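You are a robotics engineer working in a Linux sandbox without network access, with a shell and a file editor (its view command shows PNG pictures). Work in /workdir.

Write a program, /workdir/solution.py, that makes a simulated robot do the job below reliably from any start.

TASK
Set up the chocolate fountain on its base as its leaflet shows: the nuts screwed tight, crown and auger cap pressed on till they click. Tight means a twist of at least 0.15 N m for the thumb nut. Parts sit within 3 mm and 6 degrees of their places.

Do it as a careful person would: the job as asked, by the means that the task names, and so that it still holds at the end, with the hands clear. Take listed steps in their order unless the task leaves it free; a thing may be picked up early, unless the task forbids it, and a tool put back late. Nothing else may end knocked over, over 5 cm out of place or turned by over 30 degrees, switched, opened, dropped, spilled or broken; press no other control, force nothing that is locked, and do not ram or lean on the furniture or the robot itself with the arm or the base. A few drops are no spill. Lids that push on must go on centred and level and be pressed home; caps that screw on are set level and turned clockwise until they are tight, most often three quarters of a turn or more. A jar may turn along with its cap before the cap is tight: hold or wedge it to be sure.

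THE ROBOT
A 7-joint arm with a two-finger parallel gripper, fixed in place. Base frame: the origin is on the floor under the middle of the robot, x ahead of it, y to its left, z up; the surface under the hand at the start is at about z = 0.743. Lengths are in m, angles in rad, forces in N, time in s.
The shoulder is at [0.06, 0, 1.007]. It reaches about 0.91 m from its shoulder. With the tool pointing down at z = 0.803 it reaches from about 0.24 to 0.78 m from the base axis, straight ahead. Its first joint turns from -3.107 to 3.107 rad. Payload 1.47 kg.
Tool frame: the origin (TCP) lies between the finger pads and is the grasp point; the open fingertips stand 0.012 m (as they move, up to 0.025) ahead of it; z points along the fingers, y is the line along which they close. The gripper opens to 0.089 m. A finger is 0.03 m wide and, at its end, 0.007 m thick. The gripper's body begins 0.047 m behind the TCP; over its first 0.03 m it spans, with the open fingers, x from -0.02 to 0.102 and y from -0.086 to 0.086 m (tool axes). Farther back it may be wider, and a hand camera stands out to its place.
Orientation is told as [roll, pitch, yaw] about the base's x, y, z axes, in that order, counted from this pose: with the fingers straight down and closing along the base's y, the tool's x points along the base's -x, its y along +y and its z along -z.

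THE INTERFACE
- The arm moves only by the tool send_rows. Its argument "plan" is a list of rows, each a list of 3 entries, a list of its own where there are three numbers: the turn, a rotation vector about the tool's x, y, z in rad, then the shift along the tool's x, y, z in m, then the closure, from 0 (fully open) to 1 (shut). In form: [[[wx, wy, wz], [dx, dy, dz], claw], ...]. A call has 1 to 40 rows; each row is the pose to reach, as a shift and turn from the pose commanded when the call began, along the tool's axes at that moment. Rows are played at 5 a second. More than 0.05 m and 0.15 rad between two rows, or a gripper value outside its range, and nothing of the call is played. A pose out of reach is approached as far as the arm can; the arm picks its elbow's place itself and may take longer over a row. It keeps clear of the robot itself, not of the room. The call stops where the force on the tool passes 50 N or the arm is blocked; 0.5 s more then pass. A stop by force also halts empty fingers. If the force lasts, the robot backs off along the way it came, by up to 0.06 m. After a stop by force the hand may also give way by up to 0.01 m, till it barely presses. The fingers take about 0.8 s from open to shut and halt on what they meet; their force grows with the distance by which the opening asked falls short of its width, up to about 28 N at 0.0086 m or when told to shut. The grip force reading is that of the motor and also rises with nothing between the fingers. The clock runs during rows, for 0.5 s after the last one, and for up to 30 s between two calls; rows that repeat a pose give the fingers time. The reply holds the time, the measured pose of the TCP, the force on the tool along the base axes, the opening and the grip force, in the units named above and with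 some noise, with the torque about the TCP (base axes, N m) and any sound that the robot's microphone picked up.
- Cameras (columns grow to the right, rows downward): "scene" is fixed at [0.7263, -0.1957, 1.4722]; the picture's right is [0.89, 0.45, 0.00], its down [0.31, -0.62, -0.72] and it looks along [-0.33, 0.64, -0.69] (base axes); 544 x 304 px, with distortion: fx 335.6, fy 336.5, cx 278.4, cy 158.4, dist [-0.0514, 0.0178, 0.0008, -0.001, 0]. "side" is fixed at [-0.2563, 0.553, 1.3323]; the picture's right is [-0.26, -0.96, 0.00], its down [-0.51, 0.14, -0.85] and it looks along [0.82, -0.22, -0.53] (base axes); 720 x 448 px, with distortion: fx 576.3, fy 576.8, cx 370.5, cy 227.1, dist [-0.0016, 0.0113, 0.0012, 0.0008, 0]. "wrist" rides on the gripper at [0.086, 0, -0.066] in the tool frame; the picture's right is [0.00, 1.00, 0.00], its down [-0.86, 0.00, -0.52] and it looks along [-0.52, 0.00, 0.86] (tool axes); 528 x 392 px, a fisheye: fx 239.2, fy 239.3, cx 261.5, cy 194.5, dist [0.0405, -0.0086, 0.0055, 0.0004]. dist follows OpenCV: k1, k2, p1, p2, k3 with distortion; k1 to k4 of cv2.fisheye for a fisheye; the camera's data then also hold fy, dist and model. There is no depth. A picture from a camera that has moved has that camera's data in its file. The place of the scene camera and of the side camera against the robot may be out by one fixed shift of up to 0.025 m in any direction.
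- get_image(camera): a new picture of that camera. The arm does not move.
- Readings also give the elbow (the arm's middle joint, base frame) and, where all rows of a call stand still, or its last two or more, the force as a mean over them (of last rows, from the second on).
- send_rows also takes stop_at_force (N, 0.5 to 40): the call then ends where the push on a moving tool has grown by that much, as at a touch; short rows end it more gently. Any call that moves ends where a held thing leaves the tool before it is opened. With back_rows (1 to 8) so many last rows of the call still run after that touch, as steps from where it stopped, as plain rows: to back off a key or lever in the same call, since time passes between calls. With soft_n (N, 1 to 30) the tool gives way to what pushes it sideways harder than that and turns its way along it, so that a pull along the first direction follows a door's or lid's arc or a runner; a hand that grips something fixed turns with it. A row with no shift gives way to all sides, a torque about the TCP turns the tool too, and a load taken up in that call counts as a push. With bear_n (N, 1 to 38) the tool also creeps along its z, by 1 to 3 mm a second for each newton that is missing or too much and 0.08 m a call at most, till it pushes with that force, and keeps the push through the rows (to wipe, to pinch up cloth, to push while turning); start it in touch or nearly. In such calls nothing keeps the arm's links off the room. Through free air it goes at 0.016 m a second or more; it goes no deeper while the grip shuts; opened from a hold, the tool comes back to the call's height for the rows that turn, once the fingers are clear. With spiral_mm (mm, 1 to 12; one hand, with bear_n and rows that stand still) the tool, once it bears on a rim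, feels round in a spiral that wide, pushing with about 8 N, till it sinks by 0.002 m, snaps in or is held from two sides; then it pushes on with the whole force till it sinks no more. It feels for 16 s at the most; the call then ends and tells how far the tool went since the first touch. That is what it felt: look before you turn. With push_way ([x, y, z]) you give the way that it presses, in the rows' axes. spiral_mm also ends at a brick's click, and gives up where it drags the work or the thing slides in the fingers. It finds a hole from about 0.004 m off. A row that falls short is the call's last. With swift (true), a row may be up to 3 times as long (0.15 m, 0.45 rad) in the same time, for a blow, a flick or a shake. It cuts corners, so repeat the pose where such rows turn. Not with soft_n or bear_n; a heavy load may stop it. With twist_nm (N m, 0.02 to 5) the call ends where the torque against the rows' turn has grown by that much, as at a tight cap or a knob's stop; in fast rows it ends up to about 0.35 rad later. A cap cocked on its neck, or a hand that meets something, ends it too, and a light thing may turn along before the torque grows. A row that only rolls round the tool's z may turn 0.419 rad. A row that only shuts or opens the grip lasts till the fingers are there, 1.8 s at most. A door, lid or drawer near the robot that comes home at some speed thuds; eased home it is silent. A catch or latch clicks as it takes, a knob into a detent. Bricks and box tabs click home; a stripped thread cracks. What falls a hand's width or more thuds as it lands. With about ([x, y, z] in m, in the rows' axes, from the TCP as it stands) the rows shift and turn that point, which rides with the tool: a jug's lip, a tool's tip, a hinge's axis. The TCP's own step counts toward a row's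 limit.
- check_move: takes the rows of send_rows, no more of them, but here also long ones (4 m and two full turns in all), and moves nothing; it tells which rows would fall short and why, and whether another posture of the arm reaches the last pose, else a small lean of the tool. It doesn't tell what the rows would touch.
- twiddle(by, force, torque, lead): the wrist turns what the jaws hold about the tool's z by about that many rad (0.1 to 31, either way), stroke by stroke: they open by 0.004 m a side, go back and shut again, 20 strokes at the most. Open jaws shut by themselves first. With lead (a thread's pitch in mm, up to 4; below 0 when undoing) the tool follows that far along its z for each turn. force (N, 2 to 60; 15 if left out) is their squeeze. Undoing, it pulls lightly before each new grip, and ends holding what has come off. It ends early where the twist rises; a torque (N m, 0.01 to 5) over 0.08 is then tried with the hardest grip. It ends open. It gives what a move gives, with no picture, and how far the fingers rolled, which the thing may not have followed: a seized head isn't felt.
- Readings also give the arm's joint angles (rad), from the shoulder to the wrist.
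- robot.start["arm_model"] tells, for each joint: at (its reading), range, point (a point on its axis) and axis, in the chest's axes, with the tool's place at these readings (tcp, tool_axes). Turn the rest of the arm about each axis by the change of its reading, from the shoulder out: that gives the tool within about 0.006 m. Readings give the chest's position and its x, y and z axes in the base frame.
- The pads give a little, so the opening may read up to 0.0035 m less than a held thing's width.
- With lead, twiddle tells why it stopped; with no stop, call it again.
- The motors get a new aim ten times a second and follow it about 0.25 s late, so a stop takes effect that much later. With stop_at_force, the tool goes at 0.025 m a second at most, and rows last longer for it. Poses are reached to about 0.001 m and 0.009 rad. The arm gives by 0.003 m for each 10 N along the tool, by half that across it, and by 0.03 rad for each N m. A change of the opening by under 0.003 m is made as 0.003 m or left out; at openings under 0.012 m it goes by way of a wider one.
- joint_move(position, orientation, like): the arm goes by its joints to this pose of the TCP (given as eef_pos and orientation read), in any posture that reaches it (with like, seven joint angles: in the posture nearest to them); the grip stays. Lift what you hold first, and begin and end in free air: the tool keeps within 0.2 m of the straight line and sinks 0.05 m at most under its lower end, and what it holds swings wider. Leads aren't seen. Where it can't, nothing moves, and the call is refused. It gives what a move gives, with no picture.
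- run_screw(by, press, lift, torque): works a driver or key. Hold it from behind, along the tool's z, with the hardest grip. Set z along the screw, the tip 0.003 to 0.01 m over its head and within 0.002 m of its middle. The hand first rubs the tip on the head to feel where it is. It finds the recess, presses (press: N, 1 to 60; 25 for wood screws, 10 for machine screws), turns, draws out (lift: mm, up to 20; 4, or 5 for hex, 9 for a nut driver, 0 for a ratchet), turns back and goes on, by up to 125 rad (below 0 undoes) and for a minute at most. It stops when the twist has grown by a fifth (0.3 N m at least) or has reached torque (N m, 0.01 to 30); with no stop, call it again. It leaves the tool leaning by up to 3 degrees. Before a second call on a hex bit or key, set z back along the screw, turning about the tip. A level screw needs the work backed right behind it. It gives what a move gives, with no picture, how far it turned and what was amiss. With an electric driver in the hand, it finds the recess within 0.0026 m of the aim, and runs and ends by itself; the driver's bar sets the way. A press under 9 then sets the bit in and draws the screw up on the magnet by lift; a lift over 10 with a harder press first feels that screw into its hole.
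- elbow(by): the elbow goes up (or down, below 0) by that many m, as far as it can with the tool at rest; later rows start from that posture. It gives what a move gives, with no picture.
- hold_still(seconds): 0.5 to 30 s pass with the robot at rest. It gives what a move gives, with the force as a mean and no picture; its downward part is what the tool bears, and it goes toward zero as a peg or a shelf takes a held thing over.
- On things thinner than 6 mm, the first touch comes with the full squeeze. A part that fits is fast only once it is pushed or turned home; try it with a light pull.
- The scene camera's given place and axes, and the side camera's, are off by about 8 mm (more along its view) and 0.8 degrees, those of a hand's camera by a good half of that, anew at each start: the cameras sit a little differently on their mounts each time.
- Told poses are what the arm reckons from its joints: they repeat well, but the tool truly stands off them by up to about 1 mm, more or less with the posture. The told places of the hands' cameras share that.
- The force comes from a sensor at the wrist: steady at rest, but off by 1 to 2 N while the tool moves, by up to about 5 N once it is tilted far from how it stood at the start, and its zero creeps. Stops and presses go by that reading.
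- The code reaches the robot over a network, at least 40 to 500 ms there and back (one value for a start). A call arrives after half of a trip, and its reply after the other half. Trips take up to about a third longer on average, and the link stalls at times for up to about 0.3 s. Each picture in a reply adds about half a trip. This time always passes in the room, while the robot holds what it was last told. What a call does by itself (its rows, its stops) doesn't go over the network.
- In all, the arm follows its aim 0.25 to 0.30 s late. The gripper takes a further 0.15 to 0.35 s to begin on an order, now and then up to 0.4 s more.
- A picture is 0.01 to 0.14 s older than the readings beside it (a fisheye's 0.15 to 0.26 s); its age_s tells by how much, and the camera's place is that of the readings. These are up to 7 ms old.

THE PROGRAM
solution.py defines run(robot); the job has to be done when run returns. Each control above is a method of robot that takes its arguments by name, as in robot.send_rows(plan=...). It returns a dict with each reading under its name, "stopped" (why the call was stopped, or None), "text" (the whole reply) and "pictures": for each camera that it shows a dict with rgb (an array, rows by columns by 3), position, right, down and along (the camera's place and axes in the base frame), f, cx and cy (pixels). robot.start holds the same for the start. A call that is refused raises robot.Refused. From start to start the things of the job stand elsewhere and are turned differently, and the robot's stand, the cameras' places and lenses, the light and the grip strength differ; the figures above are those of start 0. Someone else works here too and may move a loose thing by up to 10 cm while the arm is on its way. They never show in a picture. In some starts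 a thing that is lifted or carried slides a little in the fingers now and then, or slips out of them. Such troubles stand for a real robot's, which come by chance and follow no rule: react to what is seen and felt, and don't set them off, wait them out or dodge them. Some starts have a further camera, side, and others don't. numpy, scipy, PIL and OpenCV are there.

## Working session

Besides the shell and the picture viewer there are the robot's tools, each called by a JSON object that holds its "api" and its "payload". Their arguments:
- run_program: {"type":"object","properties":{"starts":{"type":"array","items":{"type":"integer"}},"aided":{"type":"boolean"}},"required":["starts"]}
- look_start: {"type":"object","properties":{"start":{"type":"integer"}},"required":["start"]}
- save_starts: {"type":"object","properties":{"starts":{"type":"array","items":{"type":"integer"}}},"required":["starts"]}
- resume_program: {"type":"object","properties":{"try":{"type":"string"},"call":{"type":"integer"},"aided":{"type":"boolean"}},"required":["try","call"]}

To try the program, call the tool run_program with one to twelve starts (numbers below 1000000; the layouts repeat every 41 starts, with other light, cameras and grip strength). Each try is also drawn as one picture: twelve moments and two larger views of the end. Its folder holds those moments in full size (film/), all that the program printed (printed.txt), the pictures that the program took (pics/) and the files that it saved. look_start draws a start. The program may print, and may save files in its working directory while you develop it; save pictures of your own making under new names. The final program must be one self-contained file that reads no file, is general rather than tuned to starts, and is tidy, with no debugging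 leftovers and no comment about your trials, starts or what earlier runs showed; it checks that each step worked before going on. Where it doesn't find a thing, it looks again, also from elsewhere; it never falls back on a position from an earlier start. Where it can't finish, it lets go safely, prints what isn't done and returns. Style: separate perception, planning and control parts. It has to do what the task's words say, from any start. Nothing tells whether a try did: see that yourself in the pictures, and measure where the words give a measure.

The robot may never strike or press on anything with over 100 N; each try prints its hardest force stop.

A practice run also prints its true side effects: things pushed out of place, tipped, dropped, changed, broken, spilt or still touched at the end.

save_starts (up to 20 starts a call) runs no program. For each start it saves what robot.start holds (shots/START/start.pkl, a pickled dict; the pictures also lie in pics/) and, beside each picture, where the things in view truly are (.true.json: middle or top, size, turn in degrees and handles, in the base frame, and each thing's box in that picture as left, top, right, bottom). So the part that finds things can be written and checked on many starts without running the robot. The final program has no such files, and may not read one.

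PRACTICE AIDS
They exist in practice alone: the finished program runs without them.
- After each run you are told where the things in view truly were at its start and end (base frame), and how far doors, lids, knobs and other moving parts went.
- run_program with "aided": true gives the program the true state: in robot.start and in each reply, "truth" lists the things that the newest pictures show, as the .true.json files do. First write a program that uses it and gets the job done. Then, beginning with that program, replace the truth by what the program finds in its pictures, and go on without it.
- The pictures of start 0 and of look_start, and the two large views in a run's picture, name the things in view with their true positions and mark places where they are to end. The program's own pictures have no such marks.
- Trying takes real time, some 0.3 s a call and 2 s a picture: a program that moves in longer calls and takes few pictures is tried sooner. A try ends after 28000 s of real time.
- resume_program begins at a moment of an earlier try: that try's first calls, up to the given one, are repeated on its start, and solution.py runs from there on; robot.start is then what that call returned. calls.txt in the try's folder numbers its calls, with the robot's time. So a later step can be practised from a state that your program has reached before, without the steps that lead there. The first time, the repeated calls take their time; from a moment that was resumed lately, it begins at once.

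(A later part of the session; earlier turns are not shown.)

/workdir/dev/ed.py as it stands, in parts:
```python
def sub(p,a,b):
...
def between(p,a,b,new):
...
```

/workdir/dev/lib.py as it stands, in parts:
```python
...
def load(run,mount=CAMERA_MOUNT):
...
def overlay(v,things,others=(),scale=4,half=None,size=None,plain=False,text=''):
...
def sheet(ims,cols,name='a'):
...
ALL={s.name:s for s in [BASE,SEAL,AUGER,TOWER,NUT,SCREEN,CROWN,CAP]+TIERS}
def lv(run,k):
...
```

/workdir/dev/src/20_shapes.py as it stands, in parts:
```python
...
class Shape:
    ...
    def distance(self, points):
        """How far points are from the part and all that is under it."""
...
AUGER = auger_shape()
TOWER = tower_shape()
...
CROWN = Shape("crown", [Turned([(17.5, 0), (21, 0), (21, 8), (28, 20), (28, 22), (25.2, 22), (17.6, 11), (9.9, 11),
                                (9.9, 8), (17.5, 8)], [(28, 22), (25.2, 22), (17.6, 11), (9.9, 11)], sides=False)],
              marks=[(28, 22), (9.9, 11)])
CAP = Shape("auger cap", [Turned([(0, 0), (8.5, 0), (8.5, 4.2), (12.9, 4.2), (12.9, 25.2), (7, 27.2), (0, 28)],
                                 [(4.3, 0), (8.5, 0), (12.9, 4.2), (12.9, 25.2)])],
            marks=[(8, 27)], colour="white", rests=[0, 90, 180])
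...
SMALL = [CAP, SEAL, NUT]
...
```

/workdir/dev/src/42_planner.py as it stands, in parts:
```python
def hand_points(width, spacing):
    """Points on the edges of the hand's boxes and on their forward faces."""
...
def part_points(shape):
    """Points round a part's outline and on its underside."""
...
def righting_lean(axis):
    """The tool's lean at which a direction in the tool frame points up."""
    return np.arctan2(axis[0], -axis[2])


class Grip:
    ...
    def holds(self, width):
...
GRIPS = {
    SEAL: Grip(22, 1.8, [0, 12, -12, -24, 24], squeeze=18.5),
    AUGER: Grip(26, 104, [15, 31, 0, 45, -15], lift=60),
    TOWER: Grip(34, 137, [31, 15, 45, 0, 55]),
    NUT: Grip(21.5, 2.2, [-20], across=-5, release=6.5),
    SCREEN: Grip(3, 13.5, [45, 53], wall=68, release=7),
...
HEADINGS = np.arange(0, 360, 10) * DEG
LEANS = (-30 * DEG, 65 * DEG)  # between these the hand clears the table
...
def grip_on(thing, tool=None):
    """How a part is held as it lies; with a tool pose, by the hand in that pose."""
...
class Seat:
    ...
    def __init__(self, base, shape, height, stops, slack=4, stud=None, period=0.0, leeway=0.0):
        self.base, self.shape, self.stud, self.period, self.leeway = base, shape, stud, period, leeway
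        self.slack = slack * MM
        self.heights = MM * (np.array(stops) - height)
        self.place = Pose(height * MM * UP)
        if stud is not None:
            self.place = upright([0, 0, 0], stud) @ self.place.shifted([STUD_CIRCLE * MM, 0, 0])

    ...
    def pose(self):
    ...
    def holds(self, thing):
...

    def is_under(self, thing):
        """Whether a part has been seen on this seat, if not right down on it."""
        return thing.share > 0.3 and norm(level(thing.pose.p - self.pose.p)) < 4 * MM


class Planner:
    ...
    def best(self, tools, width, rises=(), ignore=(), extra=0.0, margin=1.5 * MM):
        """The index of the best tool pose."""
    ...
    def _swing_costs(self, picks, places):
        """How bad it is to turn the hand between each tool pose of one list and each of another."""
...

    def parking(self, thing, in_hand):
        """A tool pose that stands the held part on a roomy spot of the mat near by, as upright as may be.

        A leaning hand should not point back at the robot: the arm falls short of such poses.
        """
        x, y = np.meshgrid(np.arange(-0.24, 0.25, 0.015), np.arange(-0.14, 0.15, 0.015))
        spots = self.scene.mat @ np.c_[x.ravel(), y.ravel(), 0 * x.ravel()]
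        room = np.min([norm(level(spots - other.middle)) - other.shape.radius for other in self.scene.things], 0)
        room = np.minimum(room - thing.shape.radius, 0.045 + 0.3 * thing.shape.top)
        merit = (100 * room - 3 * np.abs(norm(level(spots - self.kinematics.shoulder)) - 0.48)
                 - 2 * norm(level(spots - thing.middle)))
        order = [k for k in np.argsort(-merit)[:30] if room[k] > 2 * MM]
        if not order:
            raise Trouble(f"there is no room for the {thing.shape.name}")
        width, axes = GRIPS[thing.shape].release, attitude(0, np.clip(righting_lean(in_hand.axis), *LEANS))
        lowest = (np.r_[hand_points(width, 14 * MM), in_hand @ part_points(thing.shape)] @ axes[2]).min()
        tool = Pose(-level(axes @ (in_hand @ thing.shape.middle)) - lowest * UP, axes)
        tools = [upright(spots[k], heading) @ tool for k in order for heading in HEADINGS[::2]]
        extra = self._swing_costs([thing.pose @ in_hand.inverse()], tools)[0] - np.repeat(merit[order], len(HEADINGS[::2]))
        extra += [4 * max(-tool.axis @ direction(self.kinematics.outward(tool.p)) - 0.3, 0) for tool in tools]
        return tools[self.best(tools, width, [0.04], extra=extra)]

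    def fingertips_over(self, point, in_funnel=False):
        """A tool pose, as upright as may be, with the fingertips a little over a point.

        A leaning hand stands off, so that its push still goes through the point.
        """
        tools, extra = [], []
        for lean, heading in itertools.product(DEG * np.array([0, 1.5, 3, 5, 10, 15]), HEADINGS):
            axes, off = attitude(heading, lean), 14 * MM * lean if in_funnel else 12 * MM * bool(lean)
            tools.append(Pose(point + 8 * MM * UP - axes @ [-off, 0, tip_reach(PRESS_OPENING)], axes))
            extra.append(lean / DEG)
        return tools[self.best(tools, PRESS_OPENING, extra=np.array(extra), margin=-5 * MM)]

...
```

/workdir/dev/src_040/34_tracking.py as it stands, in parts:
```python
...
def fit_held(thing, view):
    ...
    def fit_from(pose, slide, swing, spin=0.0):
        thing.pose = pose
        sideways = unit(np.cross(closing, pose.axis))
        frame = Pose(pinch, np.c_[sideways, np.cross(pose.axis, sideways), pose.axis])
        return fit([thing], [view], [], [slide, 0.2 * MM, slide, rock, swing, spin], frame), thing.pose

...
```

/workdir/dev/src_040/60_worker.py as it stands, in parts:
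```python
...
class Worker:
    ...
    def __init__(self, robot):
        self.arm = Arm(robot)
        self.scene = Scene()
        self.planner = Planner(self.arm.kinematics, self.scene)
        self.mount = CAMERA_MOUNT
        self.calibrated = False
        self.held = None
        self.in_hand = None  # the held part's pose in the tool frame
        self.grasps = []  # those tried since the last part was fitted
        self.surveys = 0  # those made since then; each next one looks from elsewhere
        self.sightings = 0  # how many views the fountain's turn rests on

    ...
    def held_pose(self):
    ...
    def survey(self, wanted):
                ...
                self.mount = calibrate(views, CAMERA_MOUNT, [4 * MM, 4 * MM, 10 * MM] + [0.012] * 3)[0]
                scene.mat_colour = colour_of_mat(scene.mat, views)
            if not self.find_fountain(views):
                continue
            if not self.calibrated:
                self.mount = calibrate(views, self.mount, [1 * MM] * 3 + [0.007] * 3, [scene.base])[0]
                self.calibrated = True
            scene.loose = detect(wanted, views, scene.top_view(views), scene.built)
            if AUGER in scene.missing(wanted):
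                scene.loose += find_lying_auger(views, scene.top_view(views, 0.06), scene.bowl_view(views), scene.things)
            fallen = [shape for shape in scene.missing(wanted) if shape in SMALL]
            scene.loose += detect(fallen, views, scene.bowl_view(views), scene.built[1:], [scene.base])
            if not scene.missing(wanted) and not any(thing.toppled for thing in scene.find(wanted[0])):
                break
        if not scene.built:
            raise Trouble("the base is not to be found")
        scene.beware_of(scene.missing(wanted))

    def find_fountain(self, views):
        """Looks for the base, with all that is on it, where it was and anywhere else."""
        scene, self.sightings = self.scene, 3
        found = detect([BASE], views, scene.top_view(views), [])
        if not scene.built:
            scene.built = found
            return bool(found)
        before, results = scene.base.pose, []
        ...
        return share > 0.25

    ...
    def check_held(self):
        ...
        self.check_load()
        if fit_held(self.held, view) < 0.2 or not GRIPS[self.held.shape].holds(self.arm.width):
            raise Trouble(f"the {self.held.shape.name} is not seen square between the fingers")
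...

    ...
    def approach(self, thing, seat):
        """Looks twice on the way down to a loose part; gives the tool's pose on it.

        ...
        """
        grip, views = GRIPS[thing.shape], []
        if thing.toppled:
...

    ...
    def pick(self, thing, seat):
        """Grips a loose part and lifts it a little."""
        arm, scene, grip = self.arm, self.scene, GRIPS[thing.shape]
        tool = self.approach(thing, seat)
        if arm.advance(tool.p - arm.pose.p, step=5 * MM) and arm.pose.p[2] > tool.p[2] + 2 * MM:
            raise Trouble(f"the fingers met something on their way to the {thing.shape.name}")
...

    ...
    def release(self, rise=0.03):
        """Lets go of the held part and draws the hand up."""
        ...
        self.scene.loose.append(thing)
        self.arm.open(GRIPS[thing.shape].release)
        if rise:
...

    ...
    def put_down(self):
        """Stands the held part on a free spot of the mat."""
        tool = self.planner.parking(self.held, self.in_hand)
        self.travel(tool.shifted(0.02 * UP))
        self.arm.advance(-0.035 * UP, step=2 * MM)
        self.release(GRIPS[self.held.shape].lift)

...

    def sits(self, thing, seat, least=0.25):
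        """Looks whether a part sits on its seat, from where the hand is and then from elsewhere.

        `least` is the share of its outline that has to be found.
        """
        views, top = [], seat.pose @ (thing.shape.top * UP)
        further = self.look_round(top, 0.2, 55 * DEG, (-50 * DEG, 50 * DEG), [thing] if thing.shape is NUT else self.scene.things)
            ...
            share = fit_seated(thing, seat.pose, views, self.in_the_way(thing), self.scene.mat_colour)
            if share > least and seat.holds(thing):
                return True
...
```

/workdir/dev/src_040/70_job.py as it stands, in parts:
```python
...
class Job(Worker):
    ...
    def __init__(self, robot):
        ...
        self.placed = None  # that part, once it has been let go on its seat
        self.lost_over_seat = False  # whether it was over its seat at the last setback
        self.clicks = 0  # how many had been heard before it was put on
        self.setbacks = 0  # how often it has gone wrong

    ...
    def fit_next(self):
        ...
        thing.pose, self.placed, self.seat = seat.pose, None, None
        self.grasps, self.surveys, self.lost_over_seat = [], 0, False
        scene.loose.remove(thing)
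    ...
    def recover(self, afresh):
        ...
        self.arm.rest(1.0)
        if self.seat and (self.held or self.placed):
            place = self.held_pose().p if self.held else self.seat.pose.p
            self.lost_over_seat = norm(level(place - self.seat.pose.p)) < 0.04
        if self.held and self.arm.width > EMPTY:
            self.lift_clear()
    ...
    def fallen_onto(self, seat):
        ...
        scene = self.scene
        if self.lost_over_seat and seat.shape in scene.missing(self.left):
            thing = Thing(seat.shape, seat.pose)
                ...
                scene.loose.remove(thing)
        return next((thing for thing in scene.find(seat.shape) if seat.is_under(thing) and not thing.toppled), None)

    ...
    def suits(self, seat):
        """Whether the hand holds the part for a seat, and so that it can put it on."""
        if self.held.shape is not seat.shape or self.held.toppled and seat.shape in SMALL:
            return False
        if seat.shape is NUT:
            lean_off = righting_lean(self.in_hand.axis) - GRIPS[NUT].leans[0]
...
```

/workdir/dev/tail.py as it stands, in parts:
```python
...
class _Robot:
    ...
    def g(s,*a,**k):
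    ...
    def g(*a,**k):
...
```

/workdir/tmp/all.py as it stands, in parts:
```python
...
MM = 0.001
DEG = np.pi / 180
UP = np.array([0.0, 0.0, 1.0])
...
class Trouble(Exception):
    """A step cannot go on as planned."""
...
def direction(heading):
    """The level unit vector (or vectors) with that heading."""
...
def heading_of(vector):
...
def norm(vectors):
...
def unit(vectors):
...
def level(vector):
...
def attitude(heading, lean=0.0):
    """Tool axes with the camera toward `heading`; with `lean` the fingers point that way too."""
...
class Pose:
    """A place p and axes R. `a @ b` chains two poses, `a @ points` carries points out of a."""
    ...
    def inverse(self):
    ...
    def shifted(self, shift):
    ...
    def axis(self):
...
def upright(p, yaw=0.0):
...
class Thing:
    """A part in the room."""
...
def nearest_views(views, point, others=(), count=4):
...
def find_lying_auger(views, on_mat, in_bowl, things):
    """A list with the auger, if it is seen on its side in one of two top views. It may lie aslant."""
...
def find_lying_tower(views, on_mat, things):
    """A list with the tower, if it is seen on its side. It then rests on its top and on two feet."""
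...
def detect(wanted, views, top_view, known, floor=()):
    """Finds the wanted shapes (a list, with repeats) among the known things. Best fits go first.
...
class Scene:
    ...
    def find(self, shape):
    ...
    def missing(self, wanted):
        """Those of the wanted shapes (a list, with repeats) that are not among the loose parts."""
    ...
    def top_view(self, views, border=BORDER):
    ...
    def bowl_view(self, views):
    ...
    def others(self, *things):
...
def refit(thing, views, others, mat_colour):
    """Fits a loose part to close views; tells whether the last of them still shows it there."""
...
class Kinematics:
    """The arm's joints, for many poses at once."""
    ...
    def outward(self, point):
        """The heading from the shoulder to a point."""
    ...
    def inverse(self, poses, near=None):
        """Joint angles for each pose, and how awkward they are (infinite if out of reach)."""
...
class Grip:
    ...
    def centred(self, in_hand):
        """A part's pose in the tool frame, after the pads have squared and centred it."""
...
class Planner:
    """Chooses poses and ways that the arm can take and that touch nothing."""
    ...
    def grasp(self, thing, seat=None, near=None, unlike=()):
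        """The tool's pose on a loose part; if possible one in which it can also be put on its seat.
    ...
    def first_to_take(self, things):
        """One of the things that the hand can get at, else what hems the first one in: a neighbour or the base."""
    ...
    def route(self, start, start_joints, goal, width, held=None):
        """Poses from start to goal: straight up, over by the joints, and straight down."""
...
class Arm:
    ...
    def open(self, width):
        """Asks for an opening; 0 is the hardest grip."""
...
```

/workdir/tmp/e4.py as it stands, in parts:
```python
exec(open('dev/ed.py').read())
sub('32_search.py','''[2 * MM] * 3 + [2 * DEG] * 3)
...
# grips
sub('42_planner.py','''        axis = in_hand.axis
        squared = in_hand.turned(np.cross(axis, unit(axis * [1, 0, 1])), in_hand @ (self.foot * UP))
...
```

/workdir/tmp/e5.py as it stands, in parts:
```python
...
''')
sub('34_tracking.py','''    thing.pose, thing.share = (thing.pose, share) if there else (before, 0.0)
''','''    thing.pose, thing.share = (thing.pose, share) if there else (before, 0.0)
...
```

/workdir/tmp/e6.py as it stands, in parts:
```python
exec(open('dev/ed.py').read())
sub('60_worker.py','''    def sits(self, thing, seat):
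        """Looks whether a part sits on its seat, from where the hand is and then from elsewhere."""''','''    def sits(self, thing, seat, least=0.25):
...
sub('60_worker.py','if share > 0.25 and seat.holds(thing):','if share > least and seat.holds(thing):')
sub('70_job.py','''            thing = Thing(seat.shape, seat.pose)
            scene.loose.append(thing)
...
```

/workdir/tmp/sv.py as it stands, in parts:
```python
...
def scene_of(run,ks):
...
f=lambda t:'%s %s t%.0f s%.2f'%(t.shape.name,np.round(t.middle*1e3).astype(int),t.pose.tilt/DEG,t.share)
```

```bash
cd /workdir && python3 - <<'EOF'
exec(open('dev/ed.py').read())
W='60_worker.py'
sub(W,'''        self.in_hand = None  # the held part's pose in the tool frame
''','''        self.grip = None  # how that part is held
        self.in_hand = None  # its pose in the tool frame
''')
sub(W,'''            if AUGER in scene.missing(wanted):
                scene.loose += find_lying_auger(views, scene.top_view(views, 0.06), scene.bowl_view(views), scene.things)
            fallen = [shape for shape in scene.missing(wanted) if shape in SMALL]
            scene.loose += detect(fallen, views, scene.bowl_view(views), scene.built[1:], [scene.base])
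''','''            self.find_fallen(wanted, views)
''')
sub(W,'''    def find_fountain(self, views):
''','''    def find_fallen(self, wanted, views):
        """Looks for the missing parts on their sides and in the bowl."""
        scene = self.scene
        around, bowl = scene.top_view(views, 0.06), scene.bowl_view(views)
        if TOWER in scene.missing(wanted):
            scene.loose += find_lying_tower(views, around, scene.things)
        if AUGER in scene.missing(wanted):
            scene.loose += find_lying_auger(views, around, bowl, scene.things)
        small = [shape for shape in scene.missing(wanted) if shape in SMALL]
        scene.loose += detect(small, views, bowl, scene.built[1:], [scene.base])

    def find_fountain(self, views):
''')
sub(W,"not GRIPS[self.held.shape].holds(self.arm.width)","not self.grip.holds(self.arm.width)")
sub(W,"grip, views = GRIPS[thing.shape], []","grip, views = grip_on(thing), []")
sub(W,'''        arm, scene, grip = self.arm, self.scene, GRIPS[thing.shape]
        tool = self.approach(thing, seat)
''','''        arm, scene = self.arm, self.scene
        tool = self.approach(thing, seat)
        grip = self.grip = grip_on(thing, tool)
''')
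sub(W,"self.arm.open(GRIPS[thing.shape].release)","self.arm.open(self.grip.release)")
sub(W,"tool = self.planner.parking(self.held, self.in_hand)","tool = self.planner.parking(self.held, self.in_hand, self.grip.release)")
sub(W,"self.release(GRIPS[self.held.shape].lift)","self.release(self.grip.lift)")
sub(W,'''    def sits(self, thing, seat, least=0.25):
        """Looks whether a part sits on its seat, from where the hand is and then from elsewhere.

        `least` is the share of its outline that has to be found.
        """
''','''    def sits(self, thing, seat, doubt=0.0):
        """Looks whether a part sits on its seat, from where the hand is and then from elsewhere.

        With `doubt`, that much more of its outline has to be found.
        """
''')
sub(W,"if share > least and seat.holds(thing):","if share > seat.least_share + doubt and seat.holds(thing):")
P='42_planner.py'
sub(P,'''    return np.arctan2(axis[0], -axis[2])
''','''    return np.arctan2(axis[0], -axis[2]) if abs(axis[1]) < 0.7 else 0.0
''')
sub(P,"lean at which a direction in the tool frame points up.","lean at which a direction in the tool frame points up, if there is one.")
sub(P,"def parking(self, thing, in_hand):","def parking(self, thing, in_hand, width):")
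sub(P,"width, axes = GRIPS[thing.shape].release, attitude(0, np.clip(righting_lean(in_hand.axis), *LEANS))","axes = attitude(0, np.clip(righting_lean(in_hand.axis), *LEANS))")
sub(P,'''        self.slack = slack * MM
''','''        self.slack = slack * MM
        self.least_share = 0.5 if shape is CAP else 0.25  # of its outline; the bare crown looks somewhat like the cap
''')
sub(P,'''    def is_under(self, thing):
        """Whether a part has been seen on this seat, if not right down on it."""
        return thing.share > 0.3 and''','''    def is_under(self, thing, doubt=0.05):
        """Whether a part has been seen on this seat, if not right down on it."""
        return thing.share > self.least_share + doubt and''')
T='34_tracking.py'
sub(T,'''        sideways = unit(np.cross(closing, pose.axis))
        frame = Pose(pinch, np.c_[sideways, np.cross(pose.axis, sideways), pose.axis])
''','''        along = pose.axis if abs(pose.axis @ closing) < 0.7 else view.tool.axis
        sideways = unit(np.cross(closing, along))
        frame = Pose(pinch, np.c_[sideways, np.cross(along, sideways), along])
''')
J='70_job.py'
sub(J,'''        self.lost_over_seat = False  # whether it was over its seat at the last setback
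''',"")
sub(J,"self.grasps, self.surveys, self.lost_over_seat = [], 0, False","self.grasps, self.surveys = [], 0")
sub(J,'''        if self.seat and (self.held or self.placed):
            place = self.held_pose().p if self.held else self.seat.pose.p
            self.lost_over_seat = norm(level(place - self.seat.pose.p)) < 0.04
''',"")
between(J,"        if self.lost_over_seat and seat.shape in","        return next((thing for thing in scene.find(seat.shape)",'''        if self.grasps and seat.shape in scene.missing(self.left):
            thing = Thing(seat.shape, seat.pose)
            scene.loose.append(thing)
            self.sits(thing, seat, doubt=0.12)
            if not seat.is_under(thing, doubt=0.12):
                scene.loose.remove(thing)
''')
sub(J,'''        if self.held.shape is not seat.shape or self.held.toppled and seat.shape in SMALL:
            return False
''','''        if self.grip is not GRIPS[seat.shape] or self.held.toppled and seat.shape is not AUGER:
            return False
''')
EOF
grep -n "def fallen_onto" -A12 dev/src/70_job.py; dev/build.sh; cat dev/lib.py | head -60; cat tmp/bf.py | head -40; cat tmp/pk.py | head -30
```

```text
155:    def fallen_onto(self, seat):
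156-        """The part for a seat, if it has ended up there after all."""
157-        scene = self.scene
158-        if self.grasps and seat.shape in scene.missing(self.left):
159-            thing = Thing(seat.shape, seat.pose)
160-            scene.loose.append(thing)
161-            self.sits(thing, seat, doubt=0.12)
162-            if not seat.is_under(thing, doubt=0.12):
163-                scene.loose.remove(thing)
164-        return next((thing for thing in scene.find(seat.shape) if seat.is_under(thing) and not thing.toppled), None)
165-
166-    def withdraw(self):
167-        """Sets down what the hand still holds, and takes the hand clear."""
2723 solution.py
import pickle,glob,time,json,sys,os
_src=''.join(open(f).read() for f in sorted(glob.glob('/workdir/dev/src/*.py')))
open('/workdir/tmp/all.py','w').write(_src)
exec(compile(_src,'/workdir/tmp/all.py','exec'))
np.set_printoptions(suppress=True,linewidth=220,precision=2)
SHAPES={'fountain base':BASE,'shaft seal':SEAL,'fountain auger':AUGER,'fountain tower':TOWER,'crumb screen':SCREEN,'thumb nut':NUT,'fountain crown':CROWN,'auger cap':CAP,**{t.name:t for t in TIERS}}
def true_thing(t):
    s=SHAPES.get(t['name'])
    if s is None: return None
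    c=np.array(t['centre']); y=t['yaw']*DEG; z=t['foot_top_z'][0] if t['tilt']<2 else c[2]-s.top/2
    if s is BASE: z+=0.072
    if s in(BASE,TOWER): y+=np.pi/2
    if s is TOWER: c=c-0.0113*direction(y)
    th=Thing(s,upright([c[0],c[1],z],y)); th.tilt=t['tilt']; return th
def start_truth(n):
    T={}
    for f in glob.glob(f'/workdir/shots/{n}/pics/*.true.json'):
        for t in json.load(open(f))['things']: T[(t['name'],tuple(t['centre']))]=t
    return [x for x in map(true_thing,T.values()) if x]
def load(run,mount=CAMERA_MOUNT):
    V=[]
    for e in pickle.load(open(f'/workdir/runs/{run}/log.pkl','rb')):
        if 'wrist' in e[1]['pictures']:
            v=View(e[1]['pictures']['wrist'],Pose(e[2],e[3]),e[4] if len(e)>4 else FULL_OPENING,mount); v.tag=e[0]; v.rep=e[1]; V.append(v)
    return V
def mount_of(x): return nudged(CAMERA_MOUNT,np.array(x)*1e-3)
def mount_x(m): d=CAMERA_MOUNT.inverse()@m; return np.r_[d.p,rotation_vector(d.R)]*1e3
def overlay(v,things,others=(),scale=4,half=None,size=None,plain=False,text=''):
    P=np.concatenate([t.edges(v.camera.p)[0] for t in things]); seen=v.sees(P,list(things)+list(others)); uv=v.pixels(P)
    lo,hi=uv.min(0),uv.max(0); c=(lo+hi)/2; half=half or (hi-lo).max()/2+6
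    if size: scale=size/(2*half)
    n=int(round(2*half*scale)); M=np.array([[scale,0,-(c[0]-half)*scale],[0,scale,-(c[1]-half)*scale]])
    im=cv2.warpAffine(v.rgb[...,::-1],M,(n,n),flags=cv2.INTER_CUBIC)
    if not plain:
        for u in uv[seen]: cv2.circle(im,tuple(int(a) for a in (M@[*u,1])*16),13,(0,255,0),-1,cv2.LINE_AA,4)
    cv2.putText(im,text,(3,14),0,.45,(0,255,255)); return im
def sheet(ims,cols,name='a'):
    ims=list(ims); ims+=[ims[0]*0]*(-len(ims)%cols)
    cv2.imwrite(f'/workdir/tmp/{name}.png',np.vstack([np.hstack(ims[i:i+cols]) for i in range(0,len(ims),cols)]))
ALL={s.name:s for s in [BASE,SEAL,AUGER,TOWER,NUT,SCREEN,CROWN,CAP]+TIERS}
def lv(run,k):
    d=pickle.load(open(glob.glob(f'/workdir/runs/{run}*/v{k:03d}.pkl')[0] if '_' not in run else f'/workdir/runs/{run}/v{k:03d}.pkl','rb'))
    data=dict(rgb=d['rgb'],f=d['focus'][0],fy=d['focus'][1],cx=d['centre'][0],cy=d['centre'][1],model='fisheye',dist=d['bend'],position=[0,0,0],right=[1,0,0],down=[0,1,0],along=[0,0,1])
    v=View(data,Pose(*d['tool']),d['width'],Pose(*d['mount'])); v.d=d; v.k=k; v.things=[]
    for name,p,R,role in d['things']: t=Thing(ALL[name],Pose(p,R)); t.role=role; v.things.append(t)
    v.built=[t for t in v.things if t.role=='built']; v.held=([t for t in v.things if t.role=='held'] or [None])[0]; v.loose=[t for t in v.things if t.role=='loose']
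    v.truth=d['truth'] or []; v.mat=Pose(*d['mat']); return v
def nviews(run): return len(glob.glob(f'/workdir/runs/{run}/v*.pkl'))
def full(v,things=None,scale=1.0,plain=False):
    things=v.things if things is None else things
    im=cv2.resize(v.rgb[...,::-1],None,fx=scale,fy=scale,interpolation=cv2.INTER_CUBIC)
    if things and not plain:
        P=np.concatenate([t.edges(v.camera.p)[0] for t in things]); uv=v.pixels(P[v.sees(P,v.things)])
        for u in uv: cv2.circle(im,tuple(int(a) for a in ((u+.5)*scale-.5)*16),10,(0,255,0),-1,cv2.LINE_AA,4)
    cv2.putText(im,f"v{v.k} c{v.d['call']}",(3,14),0,.45,(0,255,255)); return im
def planner_of(v,n):
    s=pickle.load(open(f'/workdir/shots/{n%41}/start.pkl','rb')); K=Kinematics(s); sc=Scene(); sc.mat=v.mat; sc.unknown=0; sc.built=v.built; sc.loose=v.loose; sc.mat_colour=v.d['mat_colour']; return K,sc,Planner(K,sc)
exec(open('/workdir/tmp/sv.py').read())
s0=pickle.load(open('shots/0/start.pkl','rb')); K=Kinematics(s0); rng=np.random.default_rng(1)
shape=ALL[sys.argv[1]]; tab={}
for run,k in (('041_start290',60),('041_start297',40),('041_start325',20),('041_start310',40)):
    v=lv(run,k); sc=Scene(); sc.mat=v.mat; sc.loose=[]; b=v.built[0]; P=Planner(K,sc)
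    sc.built=[b] if shape is SEAL else [b,Thing(TOWER,b.pose)]
    out=K.outward(b.pose.p); print(run,'r %.3f'%norm(level(b.pose.p-K.shoulder)))
    for tilt in shape.rests:
        row=''
        for r in (44,58):
            for a in np.arange(0,360,30):
                for _ in range(20):
                    ang=out+(a+rng.uniform(-15,15))*DEG; R=rotation(tilt*direction(rng.uniform(0,6.3))); mid=b.pose.p+r*MM*direction(ang)+shape.depth(tilt)*UP
                    th=Thing(shape,Pose(mid-R@shape.middle,R))
                    if all(o.distance(mid+4*MM*UP)>9*MM for o in sc.built): break
                else: row+='.'; continue
                sc.loose=[th]
                try: T=P.grasp(th); row+='E' if abs(th.pose.axis@T.R[:,1])>.7 else 'o'
                except Trouble: row+='X'
            row+=' '
        print('  t%3d'%(tilt/DEG),row,flush=True)
exec(open('dev/lib.py').read())
import re
s0=pickle.load(open('shots/0/start.pkl','rb'))
for f in sorted(glob.glob('runs/03[5689]_*/log.txt')+glob.glob('runs/040_*/log.txt')):
    run=f.split('/')[1]; L=open(f).read().split('\n'); k=None; cnt=0
    for i,l in enumerate(L):
        m=re.search(r' view (\d+)',l)
        if m: k=int(m[1])
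        if '> put_down' in l and cnt<3:
            v=lv(run,k)
            if not v.held: continue
            cnt+=1
            K=Kinematics(s0); sc=Scene(); sc.mat=v.mat; sc.built=v.built; sc.loose=v.loose; P=Planner(K,sc)
            ih=v.tool.inverse()@v.held.pose; t=time.time()
            try: T=P.parking(v.held,ih); j,c=K.inverse([T]); d='%s h%d/%d j %s'%(np.round(T.p*1e3),(heading_of(T.R[:,1])+np.pi/2)/DEG,np.arccos(abs(T.R[2,2]))/DEG,np.round(j[0],1))
            except Trouble as e: d=str(e)
            print(run[:3],run[9:],v.held.shape.name[:8],np.round(v.tool.p[:2]*1e3),'h%d'%((heading_of(v.tool.R[:,1])+np.pi/2)/DEG),'old',L[i+1].split('travel')[-1][:34],'new',d,'%.1fs'%(time.time()-t))
```

```bash
cd /workdir && cat > tmp/lt2.py <<'EOF'
exec(open('/workdir/tmp/sv.py').read())
s0=pickle.load(open('shots/0/start.pkl','rb')); K=Kinematics(s0)
run=sys.argv[1]; out=pickle.load(open(f'tmp/lt_{run}.pkl','rb'))
for ks,L in out[:3]:
    V,sc,wanted=scene_of(run,ks); sc.loose=[Thing(ALL[n],Pose(p,R)) for n,p,R in L]; P=Planner(K,sc)
    T=[t for t in sc.loose if t.shape is TOWER]
    if not T: print('none'); continue
    th=T[0]; th.share=0.35; print(f(th),'axis h%.0f'%(heading_of(th.pose.axis)/DEG),'out %.0f r %.3f'%(K.outward(th.middle)/DEG,norm(level(th.middle-K.shoulder))),'mat',np.round((sc.mat.inverse()@th.middle)*1e3),'base',f(sc.base))
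    near=nearest_views(V,th.middle,sc.others(th)); t=time.time()
    ok=refit(th,near[::-1][-2:],sc.others(th),sc.mat_colour); print(' refit',ok,f(th),'%.0fs'%(time.time()-t))
    t=time.time(); ft=P.first_to_take([th]); print(' first',f(ft),'%.0fs'%(time.time()-t))
    try:
        tool=P.grasp(th); g=grip_on(th,tool); ih=g.centred(tool.inverse()@th.pose)
        print(' grasp',np.round(tool.p*1e3),'h%.0f tilt %.0f'%((heading_of(tool.R[:,1])+np.pi/2)/DEG,np.arccos(abs(tool.R[2,2]))/DEG),'righting %.0f'%(righting_lean(ih.axis)/DEG))
        sc.loose.remove(th); th.pose=th.pose.shifted(0.04*UP); pk=P.parking(th,ih,g.release); e=pk@ih
        print(' park',np.round(pk.p*1e3),'h%.0f tilt %.0f'%((heading_of(pk.R[:,1])+np.pi/2)/DEG,np.arccos(abs(pk.R[2,2]))/DEG),'part tilt %.0f'%(e.tilt/DEG),np.round(e.p*1e3))
        up=tool.shifted(0.04*UP); j=K.inverse([up])[0][0]; r=P.route(up,j,pk.shifted(0.02*UP),g.width,th); print(' route',len(r))
    except Trouble as e: print(' ',e)
EOF
(python3 tmp/lt2.py 041_start321 > tmp/o1.txt 2>&1 &  python3 tmp/lt2.py 041_start325 > tmp/o2.txt 2>&1; wait); head -30 tmp/o1.txt tmp/o2.txt
```

```text
==> tmp/o1.txt <==
tower [589 482 766] t97 s0.35 axis h1 out 42 r 0.715 mat [-138.  188.   23.] base base [606 313 790] t0 s0.00
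 refit True tower [589 482 765] t97 s0.39 0s
 first tower [589 482 765] t97 s0.39 0s
 grasp [584. 481. 782.] h-14 tilt 15 righting 113
 park [471. 525. 848.] h0 tilt 65 part tilt 48 [428. 525. 787.]
 route 13
tower [589 482 766] t97 s0.35 axis h1 out 42 r 0.715 mat [-138.  188.   23.] base base [606 313 790] t0 s0.00
 refit True tower [589 482 766] t98 s0.37 0s
 first tower [589 482 766] t98 s0.37 0s
 grasp [584. 481. 783.] h-14 tilt 15 righting 113
 park [471. 525. 847.] h0 tilt 65 part tilt 48 [428. 525. 788.]
 route 13
tower [587 482 768] t98 s0.35 axis h1 out 42 r 0.714 mat [-138.  187.   25.] base base [606 314 790] t0 s0.00
 refit True tower [587 482 768] t98 s0.42 0s
 first tower [587 482 768] t98 s0.42 0s
 grasp [582. 480. 785.] h-14 tilt 15 righting 113
 park [471. 525. 847.] h0 tilt 65 part tilt 48 [428. 525. 788.]
 route 13

==> tmp/o2.txt <==
tower [562 472 764] t99 s0.35 axis h-34 out 43 r 0.689 mat [  8. 217.  21.] base base [465 383 790] t0 s0.00
 refit True tower [562 472 764] t99 s0.34 0s
 first base [465 383 790] t0 s0.00 0s
  the hand cannot get at the toppled tower
tower [562 471 765] t98 s0.35 axis h-34 out 43 r 0.688 mat [  9. 217.  22.] base base [464 383 790] t0 s0.00
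 refit True tower [562 471 765] t98 s0.37 0s
 first base [464 383 790] t0 s0.00 0s
  the hand cannot get at the toppled tower
none
```

```bash
cd /workdir && grep -n "pick <tower" -A60 runs/041_start325/log.txt | grep -v "view\|refit\|travel" | cut -c1-170 | head -50; python3 - <<'EOF'
exec(open('/workdir/tmp/sv.py').read())
ims=[]
for run in ('041_start321','041_start325'):
    out=pickle.load(open(f'tmp/lt_{run}.pkl','rb')); ks,L=out[1]
    V,sc,wanted=scene_of(run,ks); sc.loose=[Thing(ALL[n],Pose(p,R)) for n,p,R in L]
    th=[t for t in sc.loose if t.shape is TOWER][0]
    for v in nearest_views(V,th.middle,sc.others(th))[:2]: ims.append(overlay(v,[th],sc.others(th),half=110,size=440))
sheet(ims,2)
EOF
```

```text
193:  97  200.1   > pick <tower [356.9 562.9 741.9] t0.1 y2.0 s0.71> seat[464.1 384.1 814.7]
194-  97  200.1    > come_down P[360.1 561.  978.1]h152/31 0.0470
195-  97  200.1    < come_down   cpu0
197-  98  210.7     . send 39  [359.7 560.5 978.4] F [ 0.  -0.1  0.3] T0.02 h-27.7 w 47.1 g 0 q [ 0.4  0.8  0.8  1.2 -0.   1.4 -1.6] e1.18
198-  99  212.0     . elbo 0  [359.9 560.3 978.6] F [-0.2 -0.1  0.2] T0.02 h-27.7 w 47.1 g 0 q [ 0.6  0.7  0.5  1.2  0.2  1.4 -1.7] e1.20
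200- 100  213.1    . hold 0  [359.7 560.3 978.1] F [ 0.  -0.2  0.2] T0.02 h-27.7 w 47.1 g 0 q [ 0.6  0.7  0.5  1.2  0.2  1.4 -1.7] e1.20
204- 102  215.2     . elbo 0  [359.7 560.4 978.3] F [ 0.1 -0.1  0.2] T0.03 h-27.7 w 47.1 g 0 q [ 0.8  0.7  0.1  1.1  0.5  1.4 -1.8] e1.21
205- 103  217.3     . send 7  [359.2 560.5 933.3] F [-0.1 -0.1  0.5] T0.02 h-27.9 w 47.1 g 0 q [ 0.8  0.7  0.1  1.2  0.5  1.4 -1.9] e1.20
207- 104  218.5    . hold 0  [359.2 560.5 933.4] F [ 0.  -0.1  0.5] T0.03 h-27.8 w 47.1 g 0 q [ 0.8  0.7  0.1  1.2  0.5  1.4 -1.9] e1.20
211- 106  221.4     . send 6  [359.2 560.5 933.4] F [-0.2 -0.2  0.3] T0.02 h-28.3 w 47.1 g 0 q [ 0.8  0.7  0.1  1.2  0.5  1.3 -1.9] e1.20
213- 107  223.7    . send 8 {'stop_at_force': 4.0} [359.9 560.9 908. ] F [ 0.  -0.2  0.3] T0.02 h-28.3 w 47.1 g 0 q [ 0.8  0.7  0.1  1.3  0.5  1.3 -1.9] e1.20
214- 107  223.7    > close_on <<run_path>.Grip object at 0x7f08bf3a3250>
215- 108  225.5     . send 1  [359.9 560.8 908.1] F [-0.1 -0.5  0.3] T0.06 h-28.3 w 33.9 g 28 q [ 0.8  0.7  0.1  1.3  0.5  1.3 -1.9] e1.20
216- 108  225.5    < close_on True  cpu0
217- 109  227.6    . send 7  [360.2 561.3 947.8] F [-0.2 -0.2 -2.3] T0.00 h-28.3 w 33.9 g 28 q [ 0.8  0.7  0.1  1.2  0.5  1.4 -1.9] e1.20
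218- 110  228.8    . hold 0  [360.1 561.3 947.6] F [ 0.  -0.3 -2.2] T0.00 h-28.4 w 33.9 g 28 q [ 0.8  0.7  0.1  1.2  0.5  1.4 -1.9] e1.20
220- 111  228.8    = fit_held <tower [357.1 562.6 781.4] t0.1 y1.6 s0.65> -> <tower [356.8 562.  781.7] t0.4 y1.4 s0.58> 0.5775
221- 111  228.8   < pick   cpu2
222- 111  228.8   > bring seat[464.1 384.1 814.7]
224- 112  231.7     . send 19  [ 412.7  509.2 1118.6] F [ 0.1 -0.4  0.2] T0.00 h-55.7 w 0.0 g 23 q [ 0.8  0.5  0.   1.1  0.5  1.5 -1.4] e1.25 heard: thud stopped in row 7
226- 112  231.7  > recover
227- 113  233.3   . hold 0  [ 412.7  509.2 1118.5] F [-0.2 -0.3  0.2] T-0.02 h-55.6 w 0.0 g 23 q [ 0.8  0.5  0.   1.1  0.5  1.5 -1.4] e1.25
228- 114  234.9   . send 1  [ 412.7  509.2 1118.5] F [-0.2 -0.2  0.1] T-0.01 h-55.6 w 6.0 g 0 q [ 0.8  0.5  0.   1.1  0.5  1.5 -1.4] e1.25
229- 115  236.8   . send 6  [ 412.9  509.4 1178.5] F [ 0.1 -0.3  0.3] T0.02 h-55.6 w 6.0 g 0 q [ 0.8  0.6  0.   0.7  0.4  1.8 -1.3] e1.22
230- 115  236.8  < recover   cpu0
231- 115  236.8  > fit_next
232- 115  236.8   > survey [tower thumb nut thumb nut thumb nut crumb screen largest tier large tier small tier smallest tier crown auger cap]
234- 116  242.9     . send 20  [190.5 323.1 961. ] F [-0.4 -0.4  0. ] T-0.03 h-93.1 w 88.8 g 0 q [ 1.  -0.7  0.2  2.8  0.5  0.7 -0.7] e1.26
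236- 117  244.0    . hold 0  [190.5 323.2 961.1] F [-0.4 -0.5 -0.1] T-0.03 h-93.1 w 88.8 g 0 q [ 1.  -0.7  0.2  2.8  0.5  0.7 -0.7] e1.26
239- 119  247.4     . send 11  [307.3 180.2 960.1] F [-0.3 -0.5 -0.1] T-0.01 h-105.2 w 88.8 g 0 q [ 0.6 -0.9 -0.2  2.9  0.3  0.8 -1. ] e1.23
241- 120  248.6    . hold 0  [307.4 180.2 960.4] F [-0.3 -0.4 -0.1] T-0.02 h-105.2 w 88.8 g 0 q [ 0.6 -0.9 -0.2  2.9  0.3  0.8 -1. ] e1.23
244- 122  251.7     . send 10  [405.5  55.8 960.3] F [-0.2 -0.4  0.2] T0.00 h-133.3 w 88.8 g 0 q [ 0.4 -0.7 -0.3  2.8  0.2  0.7 -0.9] e1.26
246- 123  252.8    . hold 0  [405.5  55.9 960.5] F [-0.2 -0.2  0.3] T-0.01 h-133.3 w 88.8 g 0 q [ 0.4 -0.7 -0.3  2.8  0.2  0.7 -0.9] e1.26
249- 125  257.0     . send 15  [516.1 259.8 961. ] F [-0.4 -0.2  0.3] T0.02 h174.8 w 88.8 g 0 q [ 0.1 -0.   0.5  2.2 -0.5  0.6  1. ] e1.30
251- 126  258.1    . hold 0  [516.1 259.7 961.1] F [-0.4 -0.3  0.2] T0.03 h174.8 w 88.8 g 0 q [ 0.1 -0.   0.5  2.2 -0.5  0.6  1. ] e1.30
```

View /workdir/tmp/a.png

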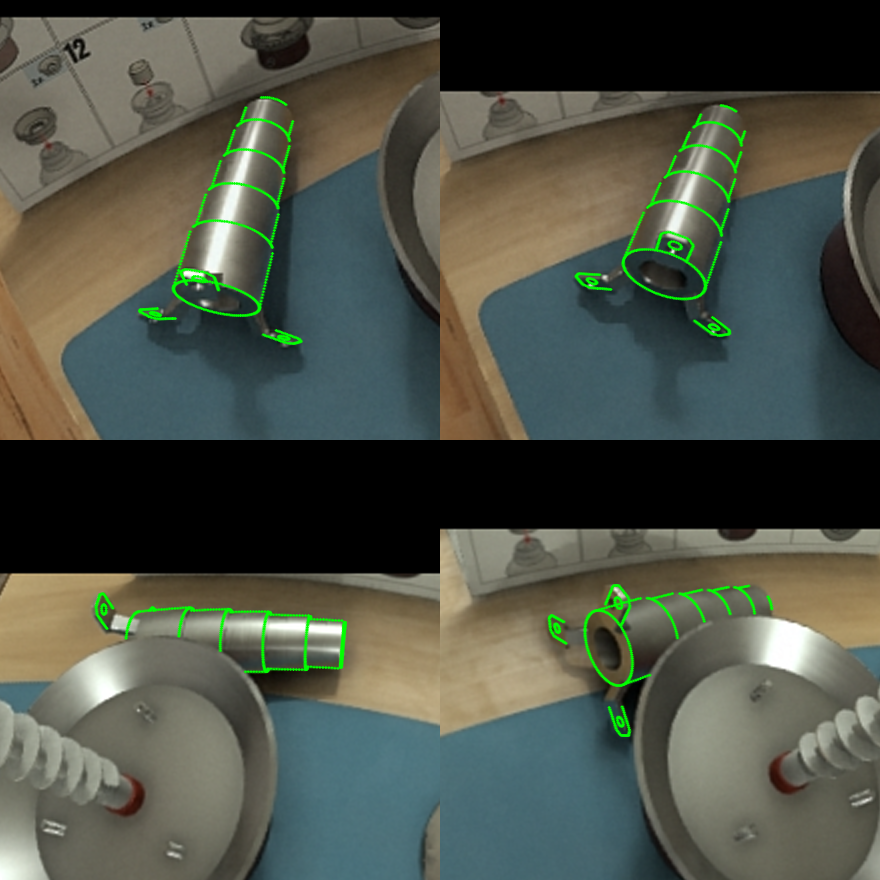

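```bash
cd /workdir && python3 - <<'EOF'
import glob,re,collections
C=collections.Counter(); rows=[]
for f in sorted(glob.glob('runs/0[234]*_start*/log.txt')):
    run=f.split('/')[1]; L=open(f).read().split('\n'); ev=[]; last=''
    for i,l in enumerate(L):
        if '> pick <' in l: last=re.search(r'pick <([a-z ]+) \[',l)[1]; C[last]+=1
        if 'held thing' in l or ('stopped in row' in l and 'w 0.0' in l): 
            if not any('CHAOS' in x for x in L[i:i+4]): ev.append((last,l.split()[0]))
    done=max([int(m[1]) for l in L for m in [re.search(r'DONE (\d+)',l)] if m],default=0)
    if ev: print(run,ev,'done',done)
print(C, len(glob.glob('runs/0[234]*_start*/log.txt')))
EOF
```

```text
026_start0 [('auger cap', '686'), ('auger cap', '698')] done 13
026_start1 [('shaft seal', '65'), ('auger cap', '702')] done 13
026_start2 [('auger cap', '725'), ('auger cap', '741')] done 13
026_start3 [('auger cap', '723')] done 13
026_start4 [('shaft seal', '28'), ('auger cap', '654'), ('auger cap', '666')] done 13
026_start5 [('auger cap', '669'), ('auger cap', '682')] done 13
026_start7 [('auger cap', '848')] done 13
026_start8 [('auger cap', '638'), ('auger cap', '645')] done 13
027_start10 [('auger cap', '723'), ('auger cap', '746')] done 13
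027_start11 [('auger cap', '762'), ('auger cap', '763'), ('auger cap', '785'), ('auger cap', '800')] done 13
027_start12 [('large tier', '578')] done 8
027_start13 [('auger cap', '584'), ('auger cap', '597')] done 13
027_start14 [('shaft seal', '111'), ('shaft seal', '112')] done 11
027_start16 [('auger cap', '944'), ('auger cap', '963')] done 13
027_start20 [('auger cap', '654')] done 13
027_start21 [('auger cap', '651')] done 13
027_start24 [('auger cap', '801')] done 13
027_start7 [('auger cap', '661'), ('auger cap', '683')] done 13
027_start9 [('auger cap', '601'), ('auger cap', '609')] done 13
028_start12 [('large tier', '584')] done 13
028_start14 [('shaft seal', '53'), ('shaft seal', '53')] done 13
028_start15 [('largest tier', '467')] done 13
028_start18 [('shaft seal', '30'), ('shaft seal', '30'), ('shaft seal', '93'), ('auger cap', '815')] done 13
028_start22 [('large tier', '835')] done 13
028_start28 [('largest tier', '426'), ('largest tier', '426')] done 13
030_start12 [('shaft seal', '77')] done 13
030_start18 [('shaft seal', '29'), ('auger cap', '655')] done 13
030_start20 [('thumb nut', '149')] done 13
030_start22 [('crumb screen', '516'), ('crumb screen', '516')] done 13
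030_start27 [('thumb nut', '143')] done 13
030_start28 [('crown', '527'), ('crown', '527')] done 13
030_start29 [('shaft seal', '35'), ('crumb screen', '489'), ('crumb screen', '518'), ('crumb screen', '518'), ('large tier', '616')] done 13
031_start34 [('shaft seal', '39'), ('crown', '657'), ('crown', '657')] done 13
031_start39 [('crumb screen', '461'), ('crumb screen', '461')] done 13
032_start44 [('shaft seal', '42')] done 0
035_start221 [('shaft seal', '128')] done 4
039_start82 [('shaft seal', '31'), ('large tier', '523'), ('large tier', '523'), ('auger cap', '673'), ('auger cap', '921'), ('auger cap', '1231'), ('auger cap', '1236')] done 12
039_start84 [('shaft seal', '101')] done 13
039_start85 [('shaft seal', '44')] done 13
040_start82 [('auger cap', '63')] done 0
041_start309 [('shaft seal', '125')] done 12
041_start315 [('shaft seal', '113'), ('shaft seal', '179')] done 13
041_start321 [('shaft seal', '34'), ('shaft seal', '34'), ('shaft seal', '76'), ('tower', '222')] done 2
041_start325 [('tower', '112')] done 2
Counter({'thumb nut': 307, 'shaft seal': 174, 'auger': 113, 'crown': 112, 'auger cap': 112, 'tower': 102, 'large tier': 92, 'crumb screen': 88, 'smallest tier': 82, 'largest tier': 79, 'small tier': 77}) 128
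```

```bash
cd /workdir && python3 - <<'EOF'
exec(open('dev/ed.py').read())
P='42_planner.py'
between(P,"    def parking(self, thing, in_hand, width):","    def fingertips_over(",'''    def parking(self, thing, in_hand, width):
        """A tool pose that sets the held part on a roomy spot of the mat near by, as upright as may be.

        A tall part that would fall over is laid down. A leaning hand should not point back at the
        robot: the arm falls short of such poses.
        """
        x, y = np.meshgrid(np.arange(-0.24, 0.25, 0.015), np.arange(-0.14, 0.15, 0.015))
        spots = self.scene.mat @ np.c_[x.ravel(), y.ravel(), 0 * x.ravel()]
        room = np.min([norm(level(spots - other.middle)) - other.shape.radius for other in self.scene.things], 0)
        room = np.minimum(room - thing.shape.radius, 0.045 + 0.3 * thing.shape.top)
        merit = (100 * room - 3 * np.abs(norm(level(spots - self.kinematics.shoulder)) - 0.48)
                 - 2 * norm(level(spots - thing.middle)))
        order = [k for k in np.argsort(-merit)[:30] if room[k] > 2 * MM]
        if not order:
            raise Trouble(f"there is no room for the {thing.shape.name}")
        now, lean = thing.pose @ in_hand.inverse(), righting_lean(in_hand.axis)
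        if thing.shape.top > 0.1 and abs(np.clip(lean, *LEANS) - lean) > 18 * DEG:
            lean = righting_lean(now.R[2])
        axes, outline = attitude(0, np.clip(lean, *LEANS)), in_hand @ part_points(thing.shape)
        lowest = (np.r_[hand_points(width, 14 * MM), outline] @ axes[2]).min()
        tool = Pose(-level(axes @ (in_hand @ thing.shape.middle)) - lowest * UP, axes)
        tools = [upright(spots[k], heading) @ tool for k in order for heading in HEADINGS[::2]]
        clouds = np.array([tool @ outline for tool in tools])
        gaps = np.min([other.distance(clouds) for other in self.scene.things], (0, 2))
        extra = self._swing_costs([now], tools)[0] - np.repeat(merit[order], len(HEADINGS[::2]))
        extra += 400 * np.clip(0.015 - gaps, 0, None)
        extra += [4 * max(-tool.axis @ direction(self.kinematics.outward(tool.p)) - 0.3, 0) for tool in tools]
        return tools[self.best(tools, width, [0.04], extra=extra)]

''')
EOF
python3 tmp/lt2.py 041_start321 | head -12
python3 - <<'EOF'
exec(open('/workdir/tmp/sv.py').read())
run='041_start287'
ims=[]
for k in (88,90,92,93,94,99,100,101):
    v=lv(run,k); tr=[t for t in v.truth if 'crown' in t['name']]
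    if not tr: print(k,'no'); continue
    print(k,tr[0]['centre'],tr[0]['tilt'])
    c=np.array(tr[0]['centre']); th=Thing(CROWN,Pose(c-CROWN.middle))
    ims.append(overlay(v,[th],[],size=280,plain=True,text=str(k),half=None))
sheet(ims,4)
EOF
```

```text
tower [589 482 766] t97 s0.35 axis h1 out 42 r 0.715 mat [-138.  188.   23.] base base [606 313 790] t0 s0.00
 refit True tower [589 482 765] t97 s0.39 0s
 first tower [589 482 765] t97 s0.39 0s
 grasp [584. 481. 782.] h-14 tilt 15 righting 113
 park [482. 524. 809.] h20 tilt 15 part tilt 97 [413. 498. 802.]
 route 9
tower [589 482 766] t97 s0.35 axis h1 out 42 r 0.715 mat [-138.  188.   23.] base base [606 313 790] t0 s0.00
 refit True tower [589 482 766] t98 s0.37 0s
 first tower [589 482 766] t98 s0.37 0s
 grasp [584. 481. 783.] h-14 tilt 15 righting 113
 park [482. 524. 808.] h20 tilt 15 part tilt 98 [413. 498. 802.]
 route 9
88 [0.322, 0.439, 0.754] 180
90 [0.322, 0.439, 0.754] 180
92 [0.322, 0.439, 0.754] 180
93 [0.322, 0.439, 0.754] 180
94 [0.322, 0.439, 0.754] 180
99 [0.518, 0.522, 0.766] 64
100 [0.518, 0.522, 0.766] 64
101 [0.518, 0.522, 0.766] 64
```

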